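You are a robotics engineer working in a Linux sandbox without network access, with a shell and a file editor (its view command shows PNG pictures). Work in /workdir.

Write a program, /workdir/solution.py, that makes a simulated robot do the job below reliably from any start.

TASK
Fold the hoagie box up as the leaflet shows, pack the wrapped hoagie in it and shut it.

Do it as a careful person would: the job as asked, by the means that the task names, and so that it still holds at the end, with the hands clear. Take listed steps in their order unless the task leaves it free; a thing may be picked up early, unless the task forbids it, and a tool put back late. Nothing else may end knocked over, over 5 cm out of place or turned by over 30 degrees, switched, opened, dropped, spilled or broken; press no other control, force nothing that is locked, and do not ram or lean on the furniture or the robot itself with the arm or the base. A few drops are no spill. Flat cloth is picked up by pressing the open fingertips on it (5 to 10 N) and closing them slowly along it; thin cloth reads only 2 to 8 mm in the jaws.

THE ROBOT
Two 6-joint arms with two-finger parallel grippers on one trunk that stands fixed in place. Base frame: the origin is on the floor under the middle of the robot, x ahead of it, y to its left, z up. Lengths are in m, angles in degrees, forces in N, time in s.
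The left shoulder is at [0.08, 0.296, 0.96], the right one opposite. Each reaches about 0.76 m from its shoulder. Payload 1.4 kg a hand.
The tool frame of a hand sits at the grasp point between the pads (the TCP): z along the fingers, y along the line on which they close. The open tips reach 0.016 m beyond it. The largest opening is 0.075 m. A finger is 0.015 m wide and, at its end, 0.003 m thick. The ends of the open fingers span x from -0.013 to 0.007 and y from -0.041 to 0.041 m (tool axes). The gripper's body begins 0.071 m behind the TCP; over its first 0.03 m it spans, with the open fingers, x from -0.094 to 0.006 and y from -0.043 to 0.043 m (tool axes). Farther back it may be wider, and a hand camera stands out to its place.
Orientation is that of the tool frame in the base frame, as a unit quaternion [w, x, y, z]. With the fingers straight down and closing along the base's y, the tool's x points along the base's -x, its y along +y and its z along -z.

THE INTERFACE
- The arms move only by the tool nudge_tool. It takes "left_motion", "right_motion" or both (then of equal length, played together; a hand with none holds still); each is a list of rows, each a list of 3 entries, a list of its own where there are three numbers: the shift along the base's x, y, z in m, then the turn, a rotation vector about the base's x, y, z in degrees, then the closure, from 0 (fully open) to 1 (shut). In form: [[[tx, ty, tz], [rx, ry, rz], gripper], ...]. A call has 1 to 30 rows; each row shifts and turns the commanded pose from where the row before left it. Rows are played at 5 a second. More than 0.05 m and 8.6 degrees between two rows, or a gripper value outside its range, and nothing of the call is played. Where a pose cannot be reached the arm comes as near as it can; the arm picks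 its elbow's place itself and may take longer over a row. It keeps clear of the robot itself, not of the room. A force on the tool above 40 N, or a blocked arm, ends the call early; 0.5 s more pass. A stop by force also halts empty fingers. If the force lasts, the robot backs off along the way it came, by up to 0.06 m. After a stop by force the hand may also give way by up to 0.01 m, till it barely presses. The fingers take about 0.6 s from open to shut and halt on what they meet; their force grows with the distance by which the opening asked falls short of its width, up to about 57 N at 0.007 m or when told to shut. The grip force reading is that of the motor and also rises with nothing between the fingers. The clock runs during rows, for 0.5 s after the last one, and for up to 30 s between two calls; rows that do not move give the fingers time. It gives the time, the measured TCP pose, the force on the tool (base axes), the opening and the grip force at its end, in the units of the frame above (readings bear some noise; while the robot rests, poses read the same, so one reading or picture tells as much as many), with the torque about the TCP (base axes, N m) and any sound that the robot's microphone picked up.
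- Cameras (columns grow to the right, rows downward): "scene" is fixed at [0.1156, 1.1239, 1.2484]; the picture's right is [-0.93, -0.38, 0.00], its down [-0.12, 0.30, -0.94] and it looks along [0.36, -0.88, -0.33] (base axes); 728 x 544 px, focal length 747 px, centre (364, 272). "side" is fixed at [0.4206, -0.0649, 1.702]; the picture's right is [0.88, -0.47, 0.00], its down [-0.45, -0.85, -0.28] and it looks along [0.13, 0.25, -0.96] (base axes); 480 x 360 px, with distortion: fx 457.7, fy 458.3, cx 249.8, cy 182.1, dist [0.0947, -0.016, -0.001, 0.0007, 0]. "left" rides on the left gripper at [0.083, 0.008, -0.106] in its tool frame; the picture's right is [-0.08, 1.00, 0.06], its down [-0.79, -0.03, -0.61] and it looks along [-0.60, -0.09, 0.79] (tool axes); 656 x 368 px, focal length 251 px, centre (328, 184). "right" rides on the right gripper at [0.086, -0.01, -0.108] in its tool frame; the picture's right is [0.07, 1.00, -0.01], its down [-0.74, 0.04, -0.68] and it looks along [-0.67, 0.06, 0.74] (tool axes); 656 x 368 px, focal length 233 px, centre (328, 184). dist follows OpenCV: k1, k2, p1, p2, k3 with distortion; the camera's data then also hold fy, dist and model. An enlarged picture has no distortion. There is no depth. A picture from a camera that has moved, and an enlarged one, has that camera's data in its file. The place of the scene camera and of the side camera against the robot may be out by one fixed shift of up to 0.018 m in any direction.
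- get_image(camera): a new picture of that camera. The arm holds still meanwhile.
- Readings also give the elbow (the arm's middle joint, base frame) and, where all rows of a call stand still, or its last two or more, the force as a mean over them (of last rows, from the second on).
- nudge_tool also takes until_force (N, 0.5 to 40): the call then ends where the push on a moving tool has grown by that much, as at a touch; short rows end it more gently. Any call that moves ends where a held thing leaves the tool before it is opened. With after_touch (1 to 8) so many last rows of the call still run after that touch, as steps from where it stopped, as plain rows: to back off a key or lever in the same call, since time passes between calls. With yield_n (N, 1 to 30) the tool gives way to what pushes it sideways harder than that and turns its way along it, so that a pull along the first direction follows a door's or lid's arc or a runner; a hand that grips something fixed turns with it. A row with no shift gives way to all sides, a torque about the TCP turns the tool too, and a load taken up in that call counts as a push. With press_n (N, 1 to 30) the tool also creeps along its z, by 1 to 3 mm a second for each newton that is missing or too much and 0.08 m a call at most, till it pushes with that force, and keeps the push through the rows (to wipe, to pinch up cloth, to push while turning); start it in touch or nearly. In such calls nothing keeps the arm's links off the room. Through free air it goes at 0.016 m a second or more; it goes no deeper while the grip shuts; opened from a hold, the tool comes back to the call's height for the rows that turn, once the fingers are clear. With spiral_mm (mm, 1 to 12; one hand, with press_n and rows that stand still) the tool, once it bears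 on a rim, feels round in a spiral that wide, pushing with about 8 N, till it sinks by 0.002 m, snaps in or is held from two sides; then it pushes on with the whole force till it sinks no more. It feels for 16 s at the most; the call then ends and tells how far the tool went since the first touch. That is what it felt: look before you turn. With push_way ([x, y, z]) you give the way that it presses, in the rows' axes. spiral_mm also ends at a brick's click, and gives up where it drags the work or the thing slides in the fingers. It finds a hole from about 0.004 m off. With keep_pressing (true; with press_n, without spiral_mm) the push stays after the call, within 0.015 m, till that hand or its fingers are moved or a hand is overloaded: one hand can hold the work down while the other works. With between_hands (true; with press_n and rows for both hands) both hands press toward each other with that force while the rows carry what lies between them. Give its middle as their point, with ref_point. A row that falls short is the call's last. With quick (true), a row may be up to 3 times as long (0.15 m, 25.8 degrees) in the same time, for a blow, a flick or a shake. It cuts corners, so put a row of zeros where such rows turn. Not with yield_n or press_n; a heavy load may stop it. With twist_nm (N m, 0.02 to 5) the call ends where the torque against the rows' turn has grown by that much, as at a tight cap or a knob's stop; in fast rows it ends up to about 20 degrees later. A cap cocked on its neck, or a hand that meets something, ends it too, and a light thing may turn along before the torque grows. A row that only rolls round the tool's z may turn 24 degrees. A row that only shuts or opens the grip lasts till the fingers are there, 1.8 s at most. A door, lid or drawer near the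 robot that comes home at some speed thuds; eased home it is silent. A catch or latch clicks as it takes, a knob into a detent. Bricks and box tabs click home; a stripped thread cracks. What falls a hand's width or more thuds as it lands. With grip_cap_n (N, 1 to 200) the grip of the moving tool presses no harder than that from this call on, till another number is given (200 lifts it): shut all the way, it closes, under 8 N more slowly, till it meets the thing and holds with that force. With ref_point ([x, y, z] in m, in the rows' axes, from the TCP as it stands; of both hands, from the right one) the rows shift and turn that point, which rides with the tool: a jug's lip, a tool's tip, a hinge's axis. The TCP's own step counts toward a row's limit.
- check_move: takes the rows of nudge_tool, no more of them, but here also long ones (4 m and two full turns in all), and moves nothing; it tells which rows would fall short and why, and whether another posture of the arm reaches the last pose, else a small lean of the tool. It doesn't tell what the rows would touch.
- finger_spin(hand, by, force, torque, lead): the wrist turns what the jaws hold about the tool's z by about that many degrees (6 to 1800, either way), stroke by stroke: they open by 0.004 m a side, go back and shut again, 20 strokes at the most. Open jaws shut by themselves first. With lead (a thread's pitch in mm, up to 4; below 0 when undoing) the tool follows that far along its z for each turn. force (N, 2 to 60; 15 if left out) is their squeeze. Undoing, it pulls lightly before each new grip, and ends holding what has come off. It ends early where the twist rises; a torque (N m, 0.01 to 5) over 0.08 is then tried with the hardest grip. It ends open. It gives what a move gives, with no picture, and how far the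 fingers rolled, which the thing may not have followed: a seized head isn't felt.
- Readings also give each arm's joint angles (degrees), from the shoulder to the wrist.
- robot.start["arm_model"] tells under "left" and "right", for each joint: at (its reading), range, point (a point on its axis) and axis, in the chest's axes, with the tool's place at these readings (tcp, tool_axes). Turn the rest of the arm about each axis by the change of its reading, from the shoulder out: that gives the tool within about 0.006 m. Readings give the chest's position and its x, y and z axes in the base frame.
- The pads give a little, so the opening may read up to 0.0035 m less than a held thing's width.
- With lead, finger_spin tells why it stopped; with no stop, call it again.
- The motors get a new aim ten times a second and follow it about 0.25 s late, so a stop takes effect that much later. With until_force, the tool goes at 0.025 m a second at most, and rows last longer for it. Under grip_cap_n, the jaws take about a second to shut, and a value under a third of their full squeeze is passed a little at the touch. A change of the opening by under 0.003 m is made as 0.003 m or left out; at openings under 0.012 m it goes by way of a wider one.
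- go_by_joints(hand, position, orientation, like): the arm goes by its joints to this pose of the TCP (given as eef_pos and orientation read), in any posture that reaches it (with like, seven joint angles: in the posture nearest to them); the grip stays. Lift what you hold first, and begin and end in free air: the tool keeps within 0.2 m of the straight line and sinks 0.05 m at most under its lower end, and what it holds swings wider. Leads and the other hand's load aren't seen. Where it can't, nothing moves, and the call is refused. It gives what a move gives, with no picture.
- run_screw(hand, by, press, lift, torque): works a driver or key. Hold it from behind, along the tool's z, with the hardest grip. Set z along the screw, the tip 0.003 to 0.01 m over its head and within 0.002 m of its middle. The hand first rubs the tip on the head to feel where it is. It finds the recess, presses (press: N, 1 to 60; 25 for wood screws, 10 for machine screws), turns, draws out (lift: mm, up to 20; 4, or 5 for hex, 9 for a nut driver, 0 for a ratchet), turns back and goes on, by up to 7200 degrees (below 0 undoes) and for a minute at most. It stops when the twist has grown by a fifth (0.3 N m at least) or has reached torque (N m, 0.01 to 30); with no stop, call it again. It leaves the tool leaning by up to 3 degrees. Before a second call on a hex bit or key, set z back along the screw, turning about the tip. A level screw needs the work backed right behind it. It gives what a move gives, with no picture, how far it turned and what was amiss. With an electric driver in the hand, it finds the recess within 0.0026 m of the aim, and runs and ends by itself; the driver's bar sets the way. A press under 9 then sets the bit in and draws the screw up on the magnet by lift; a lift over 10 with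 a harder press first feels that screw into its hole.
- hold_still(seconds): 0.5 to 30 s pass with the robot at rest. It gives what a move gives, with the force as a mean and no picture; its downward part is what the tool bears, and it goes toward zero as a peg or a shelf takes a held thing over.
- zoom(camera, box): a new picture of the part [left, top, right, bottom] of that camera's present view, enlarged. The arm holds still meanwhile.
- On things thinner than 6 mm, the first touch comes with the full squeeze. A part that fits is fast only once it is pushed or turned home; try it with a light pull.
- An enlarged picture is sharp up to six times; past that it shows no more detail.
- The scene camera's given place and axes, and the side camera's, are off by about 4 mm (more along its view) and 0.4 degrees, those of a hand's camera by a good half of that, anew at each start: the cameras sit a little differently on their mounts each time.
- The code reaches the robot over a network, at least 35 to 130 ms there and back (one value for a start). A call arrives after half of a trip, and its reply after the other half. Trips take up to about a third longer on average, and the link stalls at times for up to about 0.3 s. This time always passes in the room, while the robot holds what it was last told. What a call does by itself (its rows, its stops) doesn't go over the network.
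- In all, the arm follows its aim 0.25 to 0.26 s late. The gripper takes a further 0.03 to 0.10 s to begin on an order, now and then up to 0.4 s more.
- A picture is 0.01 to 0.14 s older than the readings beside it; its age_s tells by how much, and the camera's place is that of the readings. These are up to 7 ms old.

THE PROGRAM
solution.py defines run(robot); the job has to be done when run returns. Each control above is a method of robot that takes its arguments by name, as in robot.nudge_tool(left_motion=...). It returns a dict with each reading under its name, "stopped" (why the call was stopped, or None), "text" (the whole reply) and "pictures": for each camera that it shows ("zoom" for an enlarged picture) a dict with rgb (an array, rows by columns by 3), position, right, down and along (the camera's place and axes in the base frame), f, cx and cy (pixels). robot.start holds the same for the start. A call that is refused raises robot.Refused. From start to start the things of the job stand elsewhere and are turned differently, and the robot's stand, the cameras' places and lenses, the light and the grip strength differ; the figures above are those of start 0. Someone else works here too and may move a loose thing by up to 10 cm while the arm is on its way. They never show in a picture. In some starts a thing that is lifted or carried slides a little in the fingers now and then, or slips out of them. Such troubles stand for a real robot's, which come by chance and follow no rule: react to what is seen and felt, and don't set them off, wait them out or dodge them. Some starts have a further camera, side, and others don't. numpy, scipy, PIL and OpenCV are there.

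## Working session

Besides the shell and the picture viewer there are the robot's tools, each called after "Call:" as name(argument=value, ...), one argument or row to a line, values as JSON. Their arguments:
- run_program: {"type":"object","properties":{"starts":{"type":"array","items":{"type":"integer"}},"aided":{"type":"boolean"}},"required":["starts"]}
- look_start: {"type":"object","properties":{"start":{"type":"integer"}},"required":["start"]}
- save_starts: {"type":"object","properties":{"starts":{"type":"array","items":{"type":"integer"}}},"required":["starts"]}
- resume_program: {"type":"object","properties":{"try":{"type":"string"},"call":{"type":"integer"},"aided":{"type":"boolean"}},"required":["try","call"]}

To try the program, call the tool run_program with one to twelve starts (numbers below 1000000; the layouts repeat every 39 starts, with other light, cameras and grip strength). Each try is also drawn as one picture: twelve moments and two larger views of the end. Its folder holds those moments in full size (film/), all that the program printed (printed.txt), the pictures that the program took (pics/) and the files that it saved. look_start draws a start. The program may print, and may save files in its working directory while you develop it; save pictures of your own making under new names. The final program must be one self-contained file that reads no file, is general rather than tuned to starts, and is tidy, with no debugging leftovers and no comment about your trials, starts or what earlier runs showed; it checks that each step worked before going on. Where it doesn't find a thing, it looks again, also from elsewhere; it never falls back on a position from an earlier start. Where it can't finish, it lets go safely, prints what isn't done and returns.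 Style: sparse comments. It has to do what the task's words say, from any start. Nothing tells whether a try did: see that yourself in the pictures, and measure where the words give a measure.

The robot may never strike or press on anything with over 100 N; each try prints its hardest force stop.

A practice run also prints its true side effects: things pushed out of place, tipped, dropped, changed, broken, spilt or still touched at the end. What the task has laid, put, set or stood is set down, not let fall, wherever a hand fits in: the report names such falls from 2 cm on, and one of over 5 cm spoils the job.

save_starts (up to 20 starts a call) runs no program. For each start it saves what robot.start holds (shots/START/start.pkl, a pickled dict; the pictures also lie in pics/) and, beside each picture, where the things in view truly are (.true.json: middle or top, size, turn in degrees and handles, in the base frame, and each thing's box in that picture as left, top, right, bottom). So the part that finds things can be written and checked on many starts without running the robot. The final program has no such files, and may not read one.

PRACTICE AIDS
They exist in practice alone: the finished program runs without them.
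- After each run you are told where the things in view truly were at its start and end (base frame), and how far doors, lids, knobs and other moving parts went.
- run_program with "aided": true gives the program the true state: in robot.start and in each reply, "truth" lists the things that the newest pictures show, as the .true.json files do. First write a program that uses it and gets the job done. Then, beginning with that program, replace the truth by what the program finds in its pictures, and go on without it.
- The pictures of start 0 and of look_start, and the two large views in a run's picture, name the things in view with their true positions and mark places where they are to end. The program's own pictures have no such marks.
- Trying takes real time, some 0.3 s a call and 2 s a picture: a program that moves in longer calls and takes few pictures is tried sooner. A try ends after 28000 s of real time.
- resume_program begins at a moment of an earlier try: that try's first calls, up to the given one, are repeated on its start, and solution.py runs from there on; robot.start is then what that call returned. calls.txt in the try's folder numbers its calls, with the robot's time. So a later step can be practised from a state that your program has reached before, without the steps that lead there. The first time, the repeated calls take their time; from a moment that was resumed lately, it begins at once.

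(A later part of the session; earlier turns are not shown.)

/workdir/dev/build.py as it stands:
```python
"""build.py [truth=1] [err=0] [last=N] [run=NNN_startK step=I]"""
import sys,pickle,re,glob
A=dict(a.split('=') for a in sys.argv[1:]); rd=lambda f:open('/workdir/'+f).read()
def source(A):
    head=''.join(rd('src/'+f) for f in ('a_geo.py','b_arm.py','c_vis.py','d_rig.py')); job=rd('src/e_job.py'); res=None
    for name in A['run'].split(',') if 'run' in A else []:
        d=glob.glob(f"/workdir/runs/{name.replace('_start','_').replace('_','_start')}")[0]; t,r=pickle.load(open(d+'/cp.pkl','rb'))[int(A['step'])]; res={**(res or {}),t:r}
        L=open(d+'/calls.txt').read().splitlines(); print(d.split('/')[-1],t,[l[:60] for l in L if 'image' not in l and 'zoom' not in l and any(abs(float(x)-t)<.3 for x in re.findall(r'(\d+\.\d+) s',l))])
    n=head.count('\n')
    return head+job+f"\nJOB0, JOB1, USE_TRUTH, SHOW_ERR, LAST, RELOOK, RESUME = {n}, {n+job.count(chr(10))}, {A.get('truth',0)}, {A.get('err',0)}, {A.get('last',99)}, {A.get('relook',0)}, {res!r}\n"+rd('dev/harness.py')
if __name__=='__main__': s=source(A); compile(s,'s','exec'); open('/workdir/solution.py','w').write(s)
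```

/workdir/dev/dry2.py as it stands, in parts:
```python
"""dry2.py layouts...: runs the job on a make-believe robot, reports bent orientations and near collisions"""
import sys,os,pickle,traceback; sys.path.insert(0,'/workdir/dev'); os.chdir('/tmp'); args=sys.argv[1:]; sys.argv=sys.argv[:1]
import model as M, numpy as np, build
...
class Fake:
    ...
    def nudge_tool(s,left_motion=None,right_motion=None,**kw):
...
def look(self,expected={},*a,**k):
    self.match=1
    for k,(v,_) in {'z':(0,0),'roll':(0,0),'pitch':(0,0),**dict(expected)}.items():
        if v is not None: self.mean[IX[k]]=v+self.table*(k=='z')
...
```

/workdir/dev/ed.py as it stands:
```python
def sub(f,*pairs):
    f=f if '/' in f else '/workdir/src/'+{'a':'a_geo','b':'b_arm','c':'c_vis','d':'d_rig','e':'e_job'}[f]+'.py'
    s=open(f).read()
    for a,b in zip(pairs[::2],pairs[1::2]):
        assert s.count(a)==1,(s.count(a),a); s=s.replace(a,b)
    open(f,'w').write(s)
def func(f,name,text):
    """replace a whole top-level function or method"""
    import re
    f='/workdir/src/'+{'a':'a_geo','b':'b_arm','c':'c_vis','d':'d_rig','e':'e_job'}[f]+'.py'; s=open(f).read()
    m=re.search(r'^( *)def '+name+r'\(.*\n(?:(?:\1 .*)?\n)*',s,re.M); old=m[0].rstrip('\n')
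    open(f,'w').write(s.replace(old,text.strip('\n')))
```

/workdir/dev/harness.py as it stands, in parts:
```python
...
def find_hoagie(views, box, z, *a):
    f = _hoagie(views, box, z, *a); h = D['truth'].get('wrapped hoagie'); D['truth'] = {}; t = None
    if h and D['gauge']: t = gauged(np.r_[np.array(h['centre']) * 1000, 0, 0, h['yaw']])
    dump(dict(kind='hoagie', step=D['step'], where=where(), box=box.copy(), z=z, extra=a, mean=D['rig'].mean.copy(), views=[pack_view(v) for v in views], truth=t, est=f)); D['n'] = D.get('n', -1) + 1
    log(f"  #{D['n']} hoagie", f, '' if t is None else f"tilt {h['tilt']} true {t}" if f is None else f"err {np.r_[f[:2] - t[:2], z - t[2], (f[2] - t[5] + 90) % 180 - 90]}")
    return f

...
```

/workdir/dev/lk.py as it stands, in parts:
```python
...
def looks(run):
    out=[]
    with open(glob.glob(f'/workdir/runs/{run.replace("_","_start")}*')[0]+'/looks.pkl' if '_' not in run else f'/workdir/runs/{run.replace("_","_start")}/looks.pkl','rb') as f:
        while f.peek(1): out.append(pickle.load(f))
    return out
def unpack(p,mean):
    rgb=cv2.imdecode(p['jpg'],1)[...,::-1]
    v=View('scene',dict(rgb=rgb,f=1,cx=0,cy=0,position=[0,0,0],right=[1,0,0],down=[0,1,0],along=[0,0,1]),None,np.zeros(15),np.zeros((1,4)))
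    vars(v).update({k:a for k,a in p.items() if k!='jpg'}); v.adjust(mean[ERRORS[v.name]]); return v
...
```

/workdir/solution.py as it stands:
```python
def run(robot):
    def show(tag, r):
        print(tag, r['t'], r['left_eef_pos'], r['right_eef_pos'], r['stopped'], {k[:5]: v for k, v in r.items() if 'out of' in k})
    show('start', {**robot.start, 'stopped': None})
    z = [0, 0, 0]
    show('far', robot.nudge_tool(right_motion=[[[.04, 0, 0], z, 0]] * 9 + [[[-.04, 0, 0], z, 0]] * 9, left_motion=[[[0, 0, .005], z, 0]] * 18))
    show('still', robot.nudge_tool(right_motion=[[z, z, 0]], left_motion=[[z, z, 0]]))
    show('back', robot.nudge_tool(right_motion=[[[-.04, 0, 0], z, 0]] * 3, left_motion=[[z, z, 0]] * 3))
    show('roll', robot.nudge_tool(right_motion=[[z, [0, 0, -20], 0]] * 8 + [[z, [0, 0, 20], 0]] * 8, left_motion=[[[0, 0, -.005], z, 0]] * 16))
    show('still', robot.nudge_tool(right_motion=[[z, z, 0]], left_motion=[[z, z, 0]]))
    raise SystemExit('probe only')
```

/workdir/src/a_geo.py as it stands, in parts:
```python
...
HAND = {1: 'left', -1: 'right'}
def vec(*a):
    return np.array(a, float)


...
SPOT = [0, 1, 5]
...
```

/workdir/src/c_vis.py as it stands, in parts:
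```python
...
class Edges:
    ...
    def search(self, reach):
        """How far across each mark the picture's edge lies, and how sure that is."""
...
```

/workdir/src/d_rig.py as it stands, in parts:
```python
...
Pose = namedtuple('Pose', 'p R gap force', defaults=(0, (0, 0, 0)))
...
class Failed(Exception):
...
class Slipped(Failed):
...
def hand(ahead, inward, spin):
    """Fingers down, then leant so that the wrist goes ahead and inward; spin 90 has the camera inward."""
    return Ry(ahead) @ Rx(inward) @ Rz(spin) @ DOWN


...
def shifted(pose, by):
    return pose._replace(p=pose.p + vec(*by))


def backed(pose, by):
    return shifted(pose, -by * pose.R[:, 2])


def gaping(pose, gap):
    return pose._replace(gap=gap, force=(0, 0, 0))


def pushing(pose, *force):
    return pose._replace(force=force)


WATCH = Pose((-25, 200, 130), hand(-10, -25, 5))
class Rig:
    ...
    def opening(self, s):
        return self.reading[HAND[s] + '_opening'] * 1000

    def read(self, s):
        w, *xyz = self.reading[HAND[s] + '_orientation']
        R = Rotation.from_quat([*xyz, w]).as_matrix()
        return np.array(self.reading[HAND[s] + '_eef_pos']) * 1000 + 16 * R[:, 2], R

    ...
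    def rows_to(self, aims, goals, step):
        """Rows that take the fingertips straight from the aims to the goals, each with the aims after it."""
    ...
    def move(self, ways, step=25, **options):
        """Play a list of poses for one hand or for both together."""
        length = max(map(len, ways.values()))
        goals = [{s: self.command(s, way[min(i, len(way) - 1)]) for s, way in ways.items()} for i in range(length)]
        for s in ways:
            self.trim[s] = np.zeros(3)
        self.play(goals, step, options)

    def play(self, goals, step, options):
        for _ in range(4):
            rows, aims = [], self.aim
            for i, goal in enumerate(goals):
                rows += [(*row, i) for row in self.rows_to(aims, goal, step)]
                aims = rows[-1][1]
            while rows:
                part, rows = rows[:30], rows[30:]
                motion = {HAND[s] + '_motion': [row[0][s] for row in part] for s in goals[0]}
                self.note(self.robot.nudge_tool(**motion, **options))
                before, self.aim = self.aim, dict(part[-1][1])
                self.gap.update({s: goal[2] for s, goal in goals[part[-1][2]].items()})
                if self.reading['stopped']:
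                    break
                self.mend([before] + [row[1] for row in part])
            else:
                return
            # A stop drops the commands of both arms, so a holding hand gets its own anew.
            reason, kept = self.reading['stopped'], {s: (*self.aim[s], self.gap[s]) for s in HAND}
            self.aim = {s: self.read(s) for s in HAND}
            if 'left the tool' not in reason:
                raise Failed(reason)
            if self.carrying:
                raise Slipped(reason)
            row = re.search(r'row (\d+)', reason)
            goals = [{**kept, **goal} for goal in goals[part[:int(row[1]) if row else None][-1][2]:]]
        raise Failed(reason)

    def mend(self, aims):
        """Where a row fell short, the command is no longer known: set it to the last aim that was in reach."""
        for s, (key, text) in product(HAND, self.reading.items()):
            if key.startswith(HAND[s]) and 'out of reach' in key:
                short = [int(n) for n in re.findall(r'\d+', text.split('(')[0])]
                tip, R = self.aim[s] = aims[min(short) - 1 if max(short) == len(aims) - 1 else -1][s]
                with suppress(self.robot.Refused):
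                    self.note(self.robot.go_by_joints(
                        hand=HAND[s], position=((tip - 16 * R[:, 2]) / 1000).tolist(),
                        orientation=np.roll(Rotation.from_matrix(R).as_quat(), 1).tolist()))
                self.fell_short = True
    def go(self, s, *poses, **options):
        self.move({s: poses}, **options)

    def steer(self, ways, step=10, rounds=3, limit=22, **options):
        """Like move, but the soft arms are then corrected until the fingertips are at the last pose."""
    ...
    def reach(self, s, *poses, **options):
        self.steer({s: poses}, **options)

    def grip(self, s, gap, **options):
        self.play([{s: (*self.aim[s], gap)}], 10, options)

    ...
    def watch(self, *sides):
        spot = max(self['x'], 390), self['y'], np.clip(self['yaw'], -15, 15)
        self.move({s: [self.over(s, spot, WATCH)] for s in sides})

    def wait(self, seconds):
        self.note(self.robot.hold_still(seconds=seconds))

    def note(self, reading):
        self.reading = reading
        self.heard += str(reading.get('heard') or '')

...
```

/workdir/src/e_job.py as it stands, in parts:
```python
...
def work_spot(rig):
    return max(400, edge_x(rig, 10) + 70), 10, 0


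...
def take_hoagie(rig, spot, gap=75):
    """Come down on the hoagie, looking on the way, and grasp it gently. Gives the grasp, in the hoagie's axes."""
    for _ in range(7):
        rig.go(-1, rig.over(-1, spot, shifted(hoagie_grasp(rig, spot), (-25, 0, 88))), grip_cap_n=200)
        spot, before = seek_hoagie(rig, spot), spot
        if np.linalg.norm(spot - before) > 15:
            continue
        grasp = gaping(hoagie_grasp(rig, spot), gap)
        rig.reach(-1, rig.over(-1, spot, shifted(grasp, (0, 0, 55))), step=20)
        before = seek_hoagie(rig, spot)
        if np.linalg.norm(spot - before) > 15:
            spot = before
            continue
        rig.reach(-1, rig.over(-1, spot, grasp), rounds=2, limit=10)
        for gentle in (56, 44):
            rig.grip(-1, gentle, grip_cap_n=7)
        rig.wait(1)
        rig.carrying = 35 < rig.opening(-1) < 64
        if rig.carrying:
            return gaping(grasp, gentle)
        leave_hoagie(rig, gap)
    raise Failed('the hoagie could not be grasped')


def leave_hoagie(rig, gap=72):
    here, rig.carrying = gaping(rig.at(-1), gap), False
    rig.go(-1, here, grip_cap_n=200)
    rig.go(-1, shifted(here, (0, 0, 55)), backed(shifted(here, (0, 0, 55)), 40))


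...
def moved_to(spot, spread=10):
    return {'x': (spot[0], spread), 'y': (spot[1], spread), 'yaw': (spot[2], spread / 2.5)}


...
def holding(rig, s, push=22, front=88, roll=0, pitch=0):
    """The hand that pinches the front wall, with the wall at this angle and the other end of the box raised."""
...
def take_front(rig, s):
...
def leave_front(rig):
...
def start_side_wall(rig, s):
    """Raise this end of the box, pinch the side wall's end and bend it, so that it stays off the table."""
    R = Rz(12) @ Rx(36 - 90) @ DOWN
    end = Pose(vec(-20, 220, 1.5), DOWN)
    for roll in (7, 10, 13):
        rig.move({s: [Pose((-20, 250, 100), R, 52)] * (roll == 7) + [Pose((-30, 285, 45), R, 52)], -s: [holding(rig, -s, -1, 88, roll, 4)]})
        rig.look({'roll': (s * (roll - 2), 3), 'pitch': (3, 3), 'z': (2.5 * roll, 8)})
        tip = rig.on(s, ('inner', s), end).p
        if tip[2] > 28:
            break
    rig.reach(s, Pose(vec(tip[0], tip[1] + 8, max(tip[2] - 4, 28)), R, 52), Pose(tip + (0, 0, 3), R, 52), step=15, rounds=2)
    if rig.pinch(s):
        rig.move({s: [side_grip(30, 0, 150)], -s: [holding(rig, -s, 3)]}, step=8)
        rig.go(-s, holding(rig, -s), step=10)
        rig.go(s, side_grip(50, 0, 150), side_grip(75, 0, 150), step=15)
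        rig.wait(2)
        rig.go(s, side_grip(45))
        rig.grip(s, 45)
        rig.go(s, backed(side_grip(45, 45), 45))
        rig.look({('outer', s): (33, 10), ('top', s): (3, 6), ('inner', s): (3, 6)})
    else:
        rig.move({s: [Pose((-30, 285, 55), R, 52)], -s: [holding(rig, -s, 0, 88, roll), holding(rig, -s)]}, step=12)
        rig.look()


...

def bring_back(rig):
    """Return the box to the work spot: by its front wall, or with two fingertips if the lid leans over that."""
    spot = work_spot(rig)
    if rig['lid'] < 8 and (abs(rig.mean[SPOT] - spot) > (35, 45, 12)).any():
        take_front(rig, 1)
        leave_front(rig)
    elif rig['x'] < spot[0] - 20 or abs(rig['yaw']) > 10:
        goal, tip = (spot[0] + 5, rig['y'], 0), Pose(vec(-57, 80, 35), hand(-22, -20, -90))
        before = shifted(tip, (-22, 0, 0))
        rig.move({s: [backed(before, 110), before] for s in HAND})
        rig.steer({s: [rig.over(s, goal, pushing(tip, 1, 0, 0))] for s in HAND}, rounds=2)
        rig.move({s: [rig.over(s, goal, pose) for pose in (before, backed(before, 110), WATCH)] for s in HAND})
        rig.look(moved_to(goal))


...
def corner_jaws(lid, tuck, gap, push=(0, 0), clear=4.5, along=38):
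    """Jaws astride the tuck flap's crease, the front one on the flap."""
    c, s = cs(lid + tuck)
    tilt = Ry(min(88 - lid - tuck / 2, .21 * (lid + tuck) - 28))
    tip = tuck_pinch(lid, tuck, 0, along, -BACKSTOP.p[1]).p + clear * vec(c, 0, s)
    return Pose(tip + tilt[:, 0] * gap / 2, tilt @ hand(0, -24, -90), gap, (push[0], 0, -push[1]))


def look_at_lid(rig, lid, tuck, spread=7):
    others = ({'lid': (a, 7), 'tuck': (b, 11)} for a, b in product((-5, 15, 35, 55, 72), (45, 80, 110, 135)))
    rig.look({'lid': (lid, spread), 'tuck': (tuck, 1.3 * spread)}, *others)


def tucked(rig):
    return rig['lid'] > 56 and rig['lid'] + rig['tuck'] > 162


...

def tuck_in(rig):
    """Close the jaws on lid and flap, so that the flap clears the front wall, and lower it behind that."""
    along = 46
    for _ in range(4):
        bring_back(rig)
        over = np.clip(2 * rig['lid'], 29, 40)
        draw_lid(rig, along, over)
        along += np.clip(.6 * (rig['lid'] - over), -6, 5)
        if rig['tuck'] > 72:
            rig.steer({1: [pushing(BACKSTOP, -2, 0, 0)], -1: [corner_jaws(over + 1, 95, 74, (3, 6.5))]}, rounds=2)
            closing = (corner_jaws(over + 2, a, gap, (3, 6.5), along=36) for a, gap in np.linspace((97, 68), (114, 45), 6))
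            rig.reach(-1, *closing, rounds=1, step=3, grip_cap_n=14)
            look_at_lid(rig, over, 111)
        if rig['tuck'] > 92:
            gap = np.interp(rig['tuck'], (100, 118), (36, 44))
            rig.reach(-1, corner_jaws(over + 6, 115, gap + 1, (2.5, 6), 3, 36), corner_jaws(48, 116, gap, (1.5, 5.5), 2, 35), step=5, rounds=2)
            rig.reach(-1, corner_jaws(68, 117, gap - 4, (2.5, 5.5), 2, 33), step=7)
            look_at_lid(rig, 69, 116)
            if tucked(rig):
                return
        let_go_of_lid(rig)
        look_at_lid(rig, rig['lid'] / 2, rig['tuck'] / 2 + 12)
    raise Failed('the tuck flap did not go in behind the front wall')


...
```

```bash
cd /workdir && cp src/e_job.py dev/e_job_100.py && cp src/d_rig.py dev/d_rig_100.py && cat > /tmp/p1.py <<'E'
import sys; sys.path.insert(0,'/workdir/dev')
from ed import *
func('d','play','''
    def play(self, goals, step, options):
        for _ in range(6):
            rows, aims, short = [], self.aim, {}
            for i, goal in enumerate(goals):
                rows += [(*row, i) for row in self.rows_to(aims, goal, step)]
                aims = rows[-1][1]
            while rows:
                part, rows = rows[:30], rows[30:]
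                motion = {HAND[s] + '_motion': [row[0][s] for row in part] for s in goals[0]}
                self.note(self.robot.nudge_tool(**motion, **options))
                aims, options = [self.aim] + [row[1] for row in part], {}
                self.aim = dict(aims[-1])
                self.gap.update({s: goal[2] for s, goal in goals[part[-1][2]].items()})
                short = {s: text for s, (key, text) in product(HAND, self.reading.items()) if key.startswith(f'{HAND[s]} hand out of reach')}
                reason = self.reading['stopped'] or ''.join(short.values())
                if reason:
                    break
            else:
                return
            row = re.search(r'row (\\d+)', reason)
            row = int(row[1]) if row else len(part)
            goals = goals[part[:row][-1][2]:]
            if self.reading['stopped']:
                # A stop drops the commands of both arms, so a holding hand gets its own anew.
                goals = [{**{s: (*self.aim[s], self.gap[s]) for s in HAND}, **goal} for goal in goals]
                self.aim = {s: self.read(s) for s in HAND}
                if 'left the tool' not in reason:
                    raise Failed(reason)
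                if self.carrying and self.squeeze(-1) < .8:
                    raise Slipped(reason)
            else:
                self.aim, self.fell_short = dict(aims[row]), True
                for s in short:
                    self.return_to(s, *aims[row - 1][s])
                    goals[0][s] = *self.aim[s], goals[0][s][2]
        raise Failed(reason)
''')
func('d','mend','''
    def return_to(self, s, tip, R):
        """After a row that fell short the command is no longer known: set it to an aim that was in reach."""
        self.aim[s] = tip, R
        with suppress(self.robot.Refused):
            self.note(self.robot.go_by_joints(hand=HAND[s], position=((tip - 16 * R[:, 2]) / 1000).tolist(),
                                              orientation=np.roll(Rotation.from_matrix(R).as_quat(), 1).tolist()))
''')
sub('d',"rows, aims, short = [], self.aim, {}","rows, aims = [], self.aim",
"""    def read(self, s):
""","""    def squeeze(self, s):
        return self.reading[HAND[s] + '_gripper_force']

    def read(self, s):
""")
sub('e',"(-25, 0, 88))), grip_cap_n=200)","(-25, 0, 88))))",
"""        for gentle in (56, 44):
            rig.grip(-1, gentle, grip_cap_n=7)
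        rig.wait(1)
        rig.carrying = 35 < rig.opening(-1) < 64
        if rig.carrying:
            return gaping(grasp, gentle)
""","""        for gentle in (59, 55, 51.5, 48, 44.5):
            rig.grip(-1, gentle)
            if rig.squeeze(-1) > (2.4 if gentle < 50 else 4):
                rig.carrying = True
                return gaping(grasp, gentle)
""",
"rig.go(-1, here, grip_cap_n=200)","rig.go(-1, here)")
E
python /tmp/p1.py; cat dev/dry2.py | head -70; cat dev/hf.py dev/hg.py; sed -n '/^\[10/,$p' runs/100_start190/log.txt | head -50 | cut -c1-150
```

```text
"""dry2.py layouts...: runs the job on a make-believe robot, reports bent orientations and near collisions"""
import sys,os,pickle,traceback; sys.path.insert(0,'/workdir/dev'); os.chdir('/tmp'); args=sys.argv[1:]; sys.argv=sys.argv[:1]
import model as M, numpy as np, build
from scipy.spatial import cKDTree
exec(compile(build.source({}),'s','exec')); LAY=pickle.load(open('/workdir/dev/layouts.pkl','rb')); _loaded=loaded; W={}
def warn(k,v):
    k=(D['step'],where(),k)
    if k not in W or v<W[k][0]: W[k]=(v,n)
def loaded(s,tip,R,f):
    p,Q=_loaded(s,tip,R,f); a=np.linalg.norm(rotvec(reachable(s,p,Q)@Q.T))
    if a>3: warn('LR'[s<0]+' loadbend',-a)
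    return tip,R
_cmd=Rig.command
def command(self,s,pose):
    o=_cmd(self,s,pose); _,ax,m=self.frame(s); a=np.linalg.norm(rotvec(o[1]@(ax@pose.R@m).T))
    if a>5 and D['step']: warn('LR'[s<0]+' bend',-a)
    return o
Rig.command=command
class Fake:
    def __init__(s): s.P={1:(vec(300,200,980),DOWN),-1:(vec(300,-150,980),DOWN)}; s.g={1:0,-1:0}; s.t=0; s.start=dict(s.rd(),pictures={'scene':None})
    def rd(s):
        r={'t':s.t,'stopped':None,'heard':'click' if 'lock_side' in where() else None}
        for k,h in HAND.items():
            q=Rotation.from_matrix(s.P[k][1]).as_quat(); r.update({h+'_eef_pos':s.P[k][0]/1000,h+'_orientation':[q[3],*q[:3]],h+'_opening':max(.075*(1-s.g[k]),.045 if 'hoagie' in where() or 'pack' in where() else .002),h+'_gripper_force':5,h+'_contact_force':[0,0,0]})
        return r
    def hold_still(s,seconds): s.t+=seconds; return s.rd()
    def nudge_tool(s,left_motion=None,right_motion=None,**kw):
        ms={k:m for k,m in ((1,left_motion),(-1,right_motion)) if m}; s.t+=.6; N=len(left_motion or right_motion)
        for i in range(N):
            s.t+=.2
            for k,m in ms.items():
                d,a,g=m[i]; assert np.linalg.norm(d)<=.05 and np.linalg.norm(a)<=8.6
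                s.P[k]=(s.P[k][0]+1000*np.array(d),rot(a)@s.P[k][1]); s.g[k]=g
            if (N-1-i)%2: continue
            H={k:M.hand(p+16*R[:,2],R,s.g[k]) for k,(p,R) in s.P.items()}; fr=panel_frames(rig.mean[:N_BOX]); T={({'L':'Lid'}.get(nm,nm)):(R,t) for nm,R,t in zip(['base']+SHORT[6:],*fr)}
            for k in ms:
                c='LR'[k<0]; p,R=s.P[k]; q=M.ik(k,p+16*R[:,2],R)
                if not q['pts']: warn(c+' REACH',515-q['L']); continue
                if abs(q['j'][4])>70: warn(c+' j5',-abs(q['j'][4]))
                if q['j'][2]>168: warn(c+' j3',-q['j'][2])
                A=M.arm(q['pts'],20); d=(np.hypot(np.maximum(A[:,0]-150,0),np.maximum(abs(A[:,2]-867)-26,0))-A[:,3]).min()
                if d<15: warn(c+' arm/stand',d)
                for part,P in H[k].items():
                    P=P[::4]; d=np.hypot(np.maximum(P[:,0]-150,0),np.maximum(abs(P[:,2]-867)-26,0)).min()
                    if d<15: warn(f'{c} {part}/stand',d)
                    Q=P if part[0]!='f' else P[np.linalg.norm(P-p,axis=1)>50]
                    if Q[:,2].min()-rig.table<5: warn(f'{c} {part}/table',Q[:,2].min()-rig.table)
                    if part[0]!='f':
                        for pn in ('Lid','T','lw','rw','F','B','lo','ro','li','ri'):
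                            d=M.pdist(P,pn,T).min()
                            if d<4: warn(f'{c} {part}/{pn}',d)
            a,b=[np.vstack(list(H[k].values())) for k in H]; d=cKDTree(a[::4]).query(b[::9],distance_upper_bound=30)[0].min()
            if d<18: warn('hands',d)
        return s.rd()
def look(self,expected={},*a,**k):
    self.match=1
    for k,(v,_) in {'z':(0,0),'roll':(0,0),'pitch':(0,0),**dict(expected)}.items():
        if v is not None: self.mean[IX[k]]=v+self.table*(k=='z')
Rig.look=look
def find_blank(rig): rig.mean[[0,1,2,5]]=LAY[n][1]; rig.table=rig.mean[2]
def find_edge(rig): rig.edge=LAY[n][0]
def see_hoagie(rig,about=None,*a,**k):
    global HO
    c=sys._getframe(2)
    if c.f_code.co_name=='slide_hoagie': HO=vec(*about)
    if c.f_code.co_name=='pack' and 'grasp' in c.f_locals: HO=np.r_[rig.mean[:2],90]
    return HO
def wrapper_in_hand(rig): return np.ones(3)
for n in map(int,args):
    f=Fake(); rig=Rig(f); HO=LAY[n][2][[0,1,3]]
"""hf.py GLOB..: opening / grip force / force z while the hoagie is handled"""
import sys,pickle,glob
for d in sorted(sum((glob.glob(f'/workdir/runs/{a}*') for a in sys.argv[1:]),[])):
    T=pickle.load(open(d+'/trace.pkl','rb')); o=''
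    for i,(st,w,r,m,tb) in enumerate(T):
        if st in(1,10) and r['right_opening']<.062 and w.split(':')[0] in('take_hoagie','slide_hoagie','lift_in','pack'):
            o+=(' |' if w.startswith('take') else '')+f" {r['right_opening']*1000:.0f}/{r['right_gripper_force']:.0f}/{r['right_contact_force'][2]:.0f}"+'S'*bool(r['stopped'])
    print(d.split('/')[-1].replace('start',''),o)
"""hg.py RUN..: the hoagie in the hand while it is lifted in: tilt, centre - TCP (y, z), hand lean, opening"""
import sys,pickle,numpy as np
from scipy.spatial.transform import Rotation
for run in sys.argv[1:]:
    tr=pickle.load(open(f"/workdir/runs/{run.replace('_','_start')}/trace.pkl",'rb')); print(run,end=''); pw=''
    for i,(st,w,r,m,tb) in enumerate(tr):
        if w.startswith('lift_in') and tr[i+1][1]!=w or w.startswith('take_h') and tr[i+1][1].startswith('lift_in'):
            q=r['right_orientation']; R=Rotation.from_quat([*q[1:],q[0]]).as_matrix()
            for t in r.get('truth',[]):
                if t['name']=='wrapped hoagie':
                    d=1000*(np.array(t['centre'])-r['right_eef_pos']); print('\n  '*w.startswith('take')+f"[{t['tilt']} {d[1]:.0f},{d[2]:.0f} l{np.degrees(np.arccos(-R[2,2])):.0f} g{1000*r['right_opening']:.0f}]",end='')
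    print()
[10] packing the hoagie
  #53 484s leave_front:395 y=11
  #54 hoagie [615 -199 9] err [-6 -6 0 -1]
  #55 hoagie [621 -197 9] err [0 -3 0 -1]
  #56 hoagie [623 -196 11] err [2 -3 0 1]
  #57 hoagie [422 -245 87] err [1 -7 0 4]
  #59 hoagie [421 -244 88] err [-0 -7 0 5]
  #60 hoagie [420 -242 88] err [-1 -5 0 5]
    STOP lift_in:623 stopped in row 2 (right hand): the held thing left the tool; the commanded 
    RAISE lift_in:623 stopped in row 2 (right hand): the held thing left the tool; the comma
  #62 hoagie [417 -237 95] err [2 -1 0 8]
  #63 hoagie [416 -242 93] err [1 -6 0 6]
  #64 hoagie [414 -241 93] err [-1 -5 0 6]
    STOP lift_in:623 stopped in row 1 (right hand): the held thing left the tool; the commanded 
    RAISE lift_in:623 stopped in row 1 (right hand): the held thing left the tool; the comma
  #66 hoagie [418 -238 97] err [3 -1 0 7]
  #67 hoagie [419 -246 98] err [4 -9 0 9]
  #68 hoagie [415 -243 95] err [0 -7 0 6]
    STOP take_hoagie:111 stopped in row 1 (right hand): the held thing left the tool; the commanded 
  #70 hoagie None tilt 0 true [404 -260 765 0 0 95]
  #71 hoagie None tilt 0 true [404 -260 765 0 0 95]
  #72 hoagie None tilt 0 true [404 -260 765 0 0 95]
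  #73 hoagie None tilt 0 true [404 -260 765 0 0 95]
  #74 hoagie [411 -254 90] err [7 6 3 -5]
  #75 hoagie None tilt 0 true [404 -260 765 0 0 95]
  #76 hoagie None tilt 0 true [404 -260 765 0 0 95]
  #77 hoagie None tilt 0 true [404 -260 765 0 0 95]
  #78 hoagie None tilt 0 true [404 -260 765 0 0 95]
  #79 hoagie [412 -255 90] err [8 5 3 -5]
  #80 hoagie None tilt 0 true [404 -260 765 0 0 95]
  #81 hoagie None tilt 0 true [404 -260 765 0 0 95]
  #82 hoagie None tilt 0 true [404 -260 765 0 0 95]
  #83 hoagie None tilt 0 true [404 -260 765 0 0 95]
  #84 hoagie None tilt 0 true [404 -260 765 0 0 95]
    RAISE seek_hoagie:80 the hoagie was not found
  #86 hoagie None tilt 0 true [404 -260 765 0 0 95]
  #87 hoagie None tilt 0 true [404 -260 765 0 0 95]
  #88 hoagie None tilt 0 true [404 -260 765 0 0 95]
  #89 hoagie [409 -252 91] err [5 9 3 -4]
  #90 hoagie [408 -251 98] err [4 9 3 3]
  #91 hoagie None tilt 0 true [404 -260 765 0 0 95]
  #92 hoagie None tilt 0 true [404 -260 765 0 0 95]
  #93 hoagie None tilt 0 true [404 -260 765 0 0 95]
  #94 hoagie None tilt 0 true [404 -260 765 0 0 95]
  #95 hoagie [408 -252 90] err [4 8 3 -5]
    STOP take_hoagie:111 stopped in row 1 (right hand): the held thing left the tool; the commanded 
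  #96 670s pack:655 B=89 L=-16
  #97 hoagie None tilt 0 true [398 -209 765 0 0 88]
  #98 hoagie [392 -181 93] err [-6 28 3 5]
  #99 hoagie [398 -198 93] err [-0 11 3 5]
```

```bash
cd /workdir && python dev/lk.py 100_190 68 70 71 && sed -n '/^def find_hoagie/,$p' src/c_vis.py && grep -n "red" src/c_vis.py | head && tail -12 dev/dry2.py
```

```text
def find_hoagie(views, box, z):
    """The x, y and yaw of the hoagie, whose middle is at height z."""
    frames, masks, seeds = panel_frames(box), [], []
    table = np.stack(np.meshgrid(np.arange(350, 750, 20), np.arange(-350, 450, 20), box[2]), -1).reshape(-1, 3)
    views = [v for v in views if v.within(v.project(table)).sum() > 20]
    for view in views:
        mask = chequered(view, z + 22, view.project(table))
        masks.append(cv2.GaussianBlur(mask.astype(np.float32), (0, 0), 3) - .45)
        seeds += [view.on_level(c, z) for c in cv2.connectedComponentsWithStats(mask)[3][1:]]

    def misfit(spot):
        R, total = Rz(spot[2]), 0
        points = WRAPPER @ R.T + vec(*spot[:2], z)
        for view, mask in zip(views, masks):
            facing = np.maximum((unit(view.eye - points) * (WRAPPER_OUT @ R.T)).sum(1), 0)
            seen = view.shows(points) & (cast(frames, view.eye, points).min(0) > 1)
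            total += (facing * seen) @ pick(mask, view.project(points)) / facing.sum()
        return -total

    seeds = [vec(x, y, yaw) for x, y, _ in seeds if 150 < x < 900 and abs(y) < 550 for yaw in range(0, 180, 20)]
    if not seeds:
        return None
    best = min(seeds, key=misfit)
    for size in (15, -10, 5):
        options = {'initial_simplex': np.vstack([best, best + size * np.eye(3)]), 'xatol': .3, 'fatol': 1}
        best = minimize(misfit, best, method='Nelder-Mead', options=options).x
    return best if misfit(best) < -.15 else None
22:        self.red = light[..., 0] - light[..., 1]
204:def chequered(view, z, table):
205:    """Where the view shows red and white checks of the size that the wrapper's have at height z."""
206:    grey, light = (np.percentile(pick(im, table[view.within(table)]), 35) for im in (view.red, view.light))
207:    rows, columns = np.indices(view.red.shape)
212:        red, pale, white = (cv2.morphologyEx(im, op, square) for im, op in (
213:            (view.red, cv2.MORPH_CLOSE), (view.red, cv2.MORPH_OPEN), (view.light, cv2.MORPH_CLOSE)))
214:        found = (red > grey + .22) & (red > pale + .12) & (white > light - .55)
225:        mask = chequered(view, z + 22, view.project(table))
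    global HO
    c=sys._getframe(2)
    if c.f_code.co_name=='slide_hoagie': HO=vec(*about)
    if c.f_code.co_name=='pack' and 'grasp' in c.f_locals: HO=np.r_[rig.mean[:2],90]
    return HO
def wrapper_in_hand(rig): return np.ones(3)
for n in map(int,args):
    f=Fake(); rig=Rig(f); HO=LAY[n][2][[0,1,3]]
    for i,(name,*a) in enumerate(STEPS): D['step']=i; perform(rig,*a)
    print(n,'time',int(f.t))
import itertools
for k,g in () if os.environ.get('Q') else itertools.groupby(sorted(W),key=lambda k:k[:2]): print(*k,' '.join(f'[{q[2]} {W[q][0]:.0f} @{W[q][1]}]' for q in g))
```

View /workdir/view/m.png

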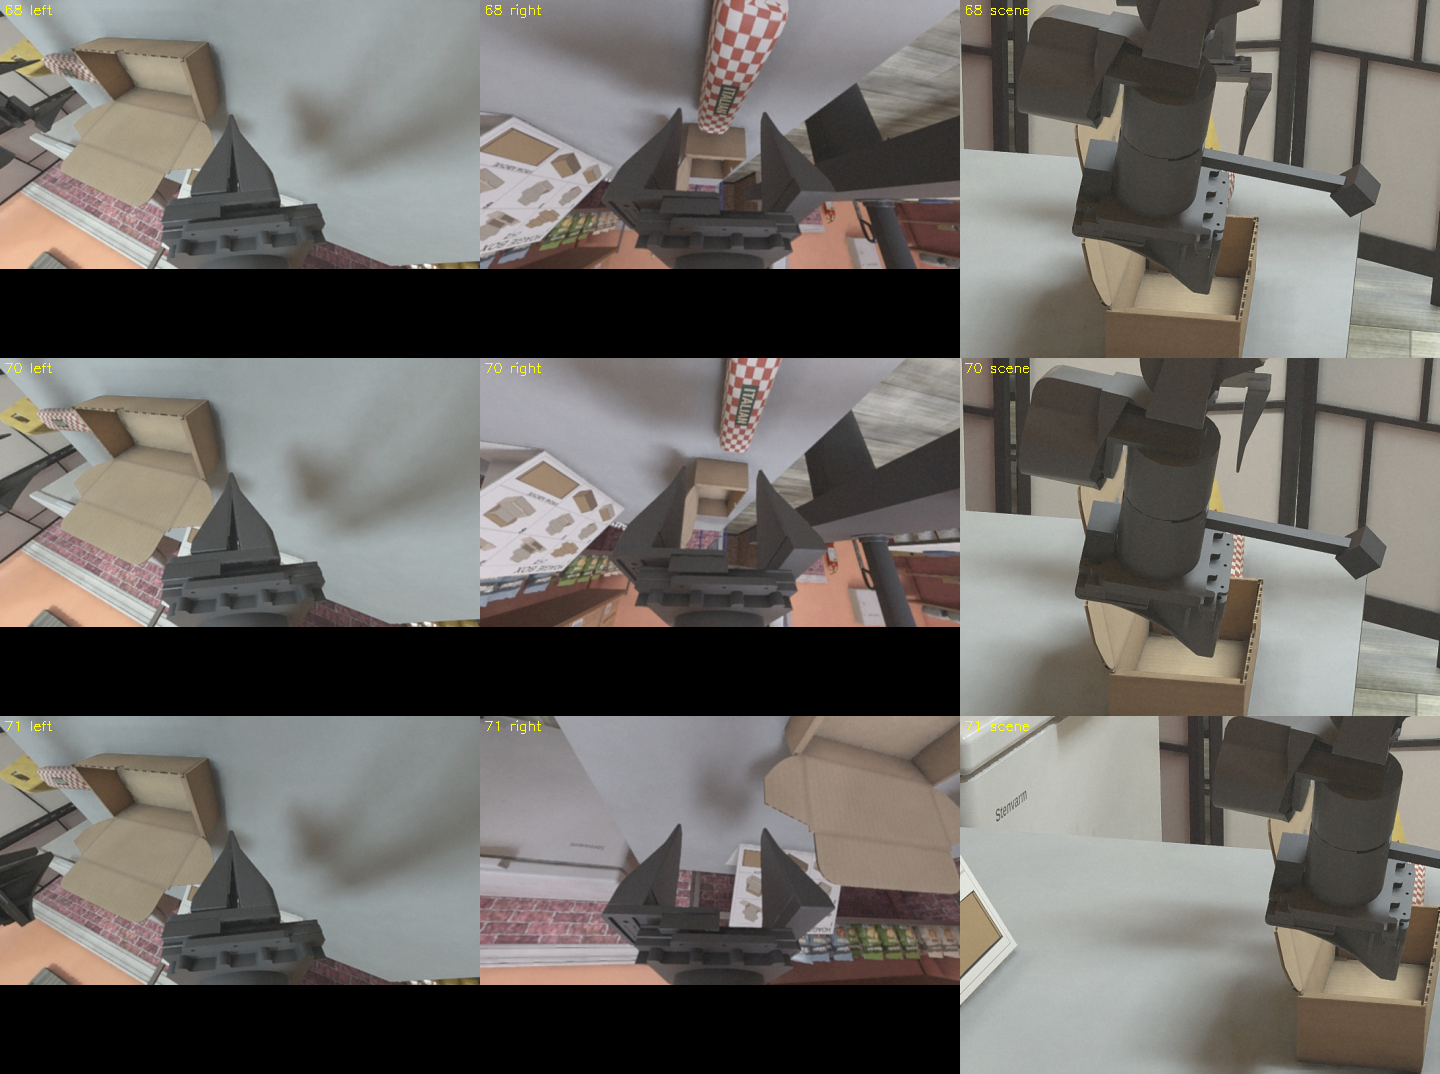

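```bash
cd /workdir && cat > dev/hm.py <<'E'
"""hm.py RUN..: scores of the hoagie finder"""
import sys; A=sys.argv[1:]; sys.argv=sys.argv[:1]; sys.path.insert(0,'/workdir/dev')
import lk
from lk import *
sc=[]; _m=lk.minimize
def mm(*a,**k):
    r=_m(*a,**k); sc.append(r.fun); return r
lk.minimize=mm
for run in A:
    o=[]
    for r in looks(run):
        if r['kind']=='hoagie' and len(o)<14:
            sc.clear(); f=lk.find_hoagie([unpack(p,r['mean']) for p in r['views']],r['box'],r['z']); o.append(f"{-sc[-1]:.2f}"+('i' if f is not None and abs(f[1]-r['box'][1])<60 and r['step']==10 else 'b' if f is not None and f[0]<470 else '') if sc else '-')
    print(run,*o,flush=True)
E
(python dev/hm.py 100_176 100_180 100_184 100_187 100_189 > /tmp/a &  python dev/hm.py 100_190 100_192 100_193 100_181 100_188 > /tmp/b; wait; cat /tmp/a /tmp/b); python dev/hf.py 100_start190 | cut -c1-400
```

```text
100_176 0.87 0.94 0.93 0.90 0.88 0.96 0.97 1.06b 1.06b 1.03b 1.38i
100_180 0.82 0.97 0.96 0.70 0.66 0.74 0.76 0.96b 0.96b 0.96b 1.26i
100_184 0.46 0.53 0.54 0.53 0.53 0.54 0.53 0.53 0.54 0.54 0.53 0.54 0.63 0.42
100_187 0.93 0.93 0.95 0.77 0.77 0.79 0.78 0.82 0.79 0.53 0.43 0.48 0.42 0.85b
100_189 0.61 0.62 0.64 0.62 0.44 0.52 0.50 0.44 0.45 0.43 1.02b 1.03b 1.01b 1.11b
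100_190 0.77 0.92 0.91 0.91 0.64 0.83 0.86 0.69b 0.67b 0.71b 0.47b 0.46b 0.50b 0.46b
100_192 0.25 0.53 0.55 0.60 0.58 0.60 0.60 0.59 0.60 0.66 0.41 0.48 0.50 1.27b
100_193 0.70 0.74 0.74 0.65 0.39 0.47 0.48 0.88b 0.88b 0.83b 1.45i
100_181 0.96 0.88 0.94 0.95 0.95 0.98 0.95 0.70b 0.73b 0.69b 0.48b 0.60b 0.54b 0.53b
100_188 0.94 0.98 0.98 0.92 0.67 0.77 0.79 0.68b 0.69b 0.68b 0.68b 0.68b 0.69b 0.69b
100_190  | 56/0/0 | 47/4/2 44/6/-0 44/7/-2 | 57/0/0 | 46/5/0 46/4/-0 50/24/-2 | 56/1/-0 | 48/6/-1 44/1/-2S | 56/0/0 | 45/3/1 43/4/0S | 56/0/-1 | 44/3/1S | 44/4/-1 44/2/-3 43/0/-2 43/0/5 43/0/11 | 57/0/-2 | 44/3/-0S | 44/2/1 43/0/-1 43/0/-2 43/0/0 43/0/0 43/0/0 43/0/1 | 56/0/-0 | 44/2/1S | 44/3/3S | 44/2/1 44/3/0 44/1/-1 | 56/0/1 | 44/4/0 44/0/-2S | 56/0/0 | 44/3/0 44/1/0S | 56/0/0 | 44/2/0S | 44/3
```

```bash
cd /workdir && cat > /tmp/p2.py <<'E'
import sys; sys.path.insert(0,'/workdir/dev')
from ed import *
func('e','bring_back','''
def bring_back(rig):
    if (abs(rig.mean[SPOT] - work_spot(rig)) > (35, 45, 12)).any():
        rig.watch(1, -1)
        take_front(rig, 1)
        leave_front(rig)
''')
sub('e',"""        bring_back(rig)
        over =""","""        over =""",
"""        look_at_lid(rig, rig['lid'] / 2, rig['tuck'] / 2 + 12)
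""","""        look_at_lid(rig, rig['lid'] / 2, rig['tuck'] / 2 + 12)
        shove_back(rig)
""",
"""def tuck_in(rig):""",'''def shove_back(rig):
    """Push the box back to the work spot with two fingertips, as the lid now leans over its front wall."""
    goal, tip = (work_spot(rig)[0] + 5, rig['y'], 0), Pose(vec(-57, 80, 30), hand(-22, -20, -90))
    if rig['x'] < goal[0] - 25 or abs(rig['yaw']) > 10:
        before = shifted(tip, (-22, 0, 0))
        rig.move({s: [backed(before, 110), before] for s in HAND})
        rig.steer({s: [rig.over(s, goal, pushing(tip, 1, 0, 0))] for s in HAND}, rounds=2)
        rig.move({s: [rig.over(s, goal, pose) for pose in (before, backed(before, 110), WATCH)] for s in HAND})
        rig.look(moved_to(goal))


def tuck_in(rig):''',
"""holding(rig, -s)]}, step=12)
        rig.look()
""","""holding(rig, -s, 3)]}, step=12)
        rig.watch(s)
        rig.look()
        leave_front(rig)
        take_front(rig, -s)
""")
E
python /tmp/p2.py; Q=1 python dev/dry2.py 8; python dev/build.py truth=0 err=1 run=100_180,100_184 step=13 && python - <<'E'
s=open('/workdir/solution.py').read()
s=s.replace("""    for _ in range(4):
        over = np.clip""","""    for _ in range(4):
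        first = _ == 0
        over = np.clip""").replace("        if rig['tuck'] > 92:\n","        if rig['tuck'] > 92 and not first:\n").replace("if rig['x'] < goal[0] - 25 or","if True or")
open('/workdir/solution.py','w').write(s)
E
```

```text
8 time 485
100_start180 698.9 ['536 698.9 s nudge_tool']
100_start184 684.9 ['568 684.9 s nudge_tool']
```

Call:
resume_program(
  try="100_start180",
  call=536,
  aided=true,
)

```text
start 180: the program ran to its end; ended at 921 s after 112 calls; force stops 0; side effects: none; picture: runs/103_start180/film.png
truly, at the start (base frame, m): hoagie box middle [0.432, 0.239, 0.739], turned -97.0 degrees; wrapped hoagie middle [0.584, -0.005, 0.76], turned -1.0 degrees; hoagie box inside top [0.436, 0.239, 0.74], turned -97.0 degrees; hoagie box front wall middle [0.35, 0.25, 0.739], turned to -0.0 degrees (shut 90.0, open 0.0); hoagie box left front ear middle [0.369, 0.384, 0.739], turned to -0.0 degrees (shut 90.0, open 0.0); hoagie box right front ear middle [0.334, 0.115, 0.739], turned to -0.0 degrees (shut 90.0, open 0.0); hoagie box left outer wall middle [0.451, 0.384, 0.739], turned to -0.0 degrees (shut 90.0, open 0.0); hoagie box left wall top middle [0.455, 0.418, 0.739], turned to 0.0 degrees (shut 90.0, open 0.0); hoagie box right outer wall middle [0.413, 0.094, 0.739], turned to 0.0 degrees (shut 90.0, open 0.0); hoagie box left inner wall middle [0.46, 0.451, 0.739], turned to 0.0 degrees (shut 90.0, open 0.0); hoagie box back wall middle [0.515, 0.228, 0.739], turned to -0.0 degrees (shut 90.0, open 0.0); hoagie box right wall top middle [0.409, 0.06, 0.739], turned to 0.0 degrees (shut 90.0, open 0.0); hoagie box left back ear middle [0.53, 0.363, 0.739], turned to 0.0 degrees (shut 90.0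, open 0.0); hoagie box right inner wall middle [0.405, 0.027, 0.739], turned to 0.0 degrees (shut 90.0, open 0.0); hoagie box right back ear middle [0.495, 0.094, 0.739], turned to 0.0 degrees (shut 90.0, open 0.0); hoagie box lid middle [0.595, 0.218, 0.739], turned to -0.0 degrees (shut 90.0, open 0.0)
truly, at the end (base frame, m): hoagie box middle [0.389, -0.009, 0.739], turned -88.0 degrees; wrapped hoagie middle [0.391, -0.013, 0.763], turned 89.0 degrees; hoagie box inside top [0.393, -0.009, 0.74], turned -88.0 degrees; hoagie box left wall top middle [0.386, 0.104, 0.8], turned to 81.9 degrees (shut 90.0, open 0.0); hoagie box right wall top middle [0.392, -0.122, 0.8], turned to 80.4 degrees (shut 90.0, open 0.0); hoagie box right front ear middle [0.362, -0.122, 0.768], turned to 89.5 degrees (shut 90.0, open 0.0); hoagie box right outer wall middle [0.392, -0.125, 0.769], turned to 89.6 degrees (shut 90.0, open 0.0); hoagie box left outer wall middle [0.386, 0.107, 0.769], turned to 89.6 degrees (shut 90.0, open 0.0); hoagie box left front ear middle [0.356, 0.103, 0.768], turned to 89.5 degrees (shut 90.0, open 0.0); hoagie box left inner wall middle [0.386, 0.1, 0.771], turned to 97.4 degrees (shut 90.0, open 0.0); hoagie box right inner wall middle [0.392, -0.118, 0.771], turned to 98.9 degrees (shut 90.0, open 0.0); hoagie box left lid wing middle [0.387, 0.092, 0.775], turned to 98.2 degrees (shut 90.0, open 0.0); hoagie box right lid wing middle [0.393, -0.111, 0.775], turned to 95.0 degrees (shut 90.0, open 0.0); hoagie box left back ear middle [0.415, 0.104, 0.767], turned to 89.5 degrees (shut 90.0, open 0.0); hoagie box right back ear middle [0.421, -0.121, 0.767], turned to 89.5 degrees (shut 90.0, open 0.0); hoagie box lid middle [0.389, -0.009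, 0.797], turned to 91.5 degrees (shut 90.0, open 0.0)
truly, parts that move: hoagie box front wall turns from 90 (shut) to 0 (open) degrees: -0 at the start, -7 to 107.2 on the way, 89.3 at the end; hoagie box left front ear turns from 90 (shut) to 0 (open) degrees: -0 at the start, -0 to 145.8 on the way, 89.5 at the end; hoagie box right front ear turns from 90 (shut) to 0 (open) degrees: -0 at the start, -0 to 153.1 on the way, 89.5 at the end; hoagie box left outer wall turns from 90 (shut) to 0 (open) degrees: -0 at the start, -7.6 to 90.4 on the way, 89.6 at the end; hoagie box left wall top turns from 90 (shut) to 0 (open) degrees: 0 at the start, -0.6 to 85.4 on the way, 81.9 at the end; hoagie box right outer wall turns from 90 (shut) to 0 (open) degrees: 0 at the start, -4.2 to 90.4 on the way, 89.6 at the end; hoagie box left inner wall turns from 90 (shut) to 0 (open) degrees: 0 at the start, 0 to 108.7 on the way, 97.4 at the end; hoagie box back wall turns from 90 (shut) to 0 (open) degrees: -0 at the start, -0.5 to 160.8 on the way, 91.1 at the end
```

```bash
cd /workdir && cat $(ls -d runs/* | tail -1)/log.txt | cut -c1-200
```

```text
[13] shutting the lid
  #0 711s look_at_lid:761 x=378 yaw=-3 F=90 B=91 L=27 T=101 lfe=90 lbe=90 lw=98 lo=90 lt=82 li=97 rfe=90 rbe=90 rw=95 ro=90 rt=80 ri=99
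  #1 721s look_at_lid:761 T=116
  #2 732s look_at_lid:761 L=12 T=68 L?
  #3 749s shove_back:801 x=404
  #4 764s look_at_lid:761 L=24 T=106
  #5 774s look_at_lid:761 L=16 T=116
  #6 785s look_at_lid:761 L=56
  #7 798s look_at_lid:761 x=389 y=-8 yaw=2 L=29 T=65 L?
  #8 820s shove_back:801 x=403 yaw=-2
  #9 834s look_at_lid:761 L=38 T=104
  #10 843s look_at_lid:761 L=43 T=116
  #11 855s look_at_lid:761 L=67 ERR L-5 T-8
  #12 884s look_at_lid:761 x=391 y=-13 yaw=2 L=92 T=89 ERR y-3 L-6 T+17
ALL DONE 921s
```

```bash
cd /workdir && cat > /tmp/p3.py <<'E'
import sys; sys.path.insert(0,'/workdir/dev')
from ed import *
sub('d',"""            else:
                return
            row =""","""            else:
                return self.feel_load()
            row =""",
"""                if self.carrying and self.squeeze(-1) < .8:
                    raise Slipped(reason)
""","""                self.feel_load()
""",
"""    def return_to(""","""    def feel_load(self):
        if self.carrying and self.squeeze(-1) < .8:
            raise Slipped('the hoagie slipped out of the fingers')

    def return_to(""")
sub('e',"""            rig.reach(-1, corner_jaws(68, 117, gap - 4, (2.5, 5.5), 2, 33), step=7)
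            look_at_lid(rig, 69, 116)
            if tucked(rig):
                return
""","""            for lid in (68, 77):
                rig.reach(-1, corner_jaws(lid, 117, gap - 4, (2.5, 5.5), 2, 33), step=7)
                look_at_lid(rig, 69, 116)
                if tucked(rig):
                    return
                if rig['lid'] + rig['tuck'] < 162:
                    break
""")
E
python /tmp/p3.py; Q=1 python dev/dry2.py 8 && python dev/build.py truth=0 err=1; python -c "
used=[47,51,54,57,61,68,69,77,79,81,83,84,85,87,88,89,91,92,94,95,175,176,180,181,183,184,187,188,189,190,192,193]
print(sorted(set(u%39 for u in used[8:])))"
```

```text
8 time 485
[1, 3, 5, 6, 7, 9, 10, 11, 13, 14, 16, 17, 19, 20, 24, 25, 27, 28, 31, 32, 33, 34, 36, 37]
```

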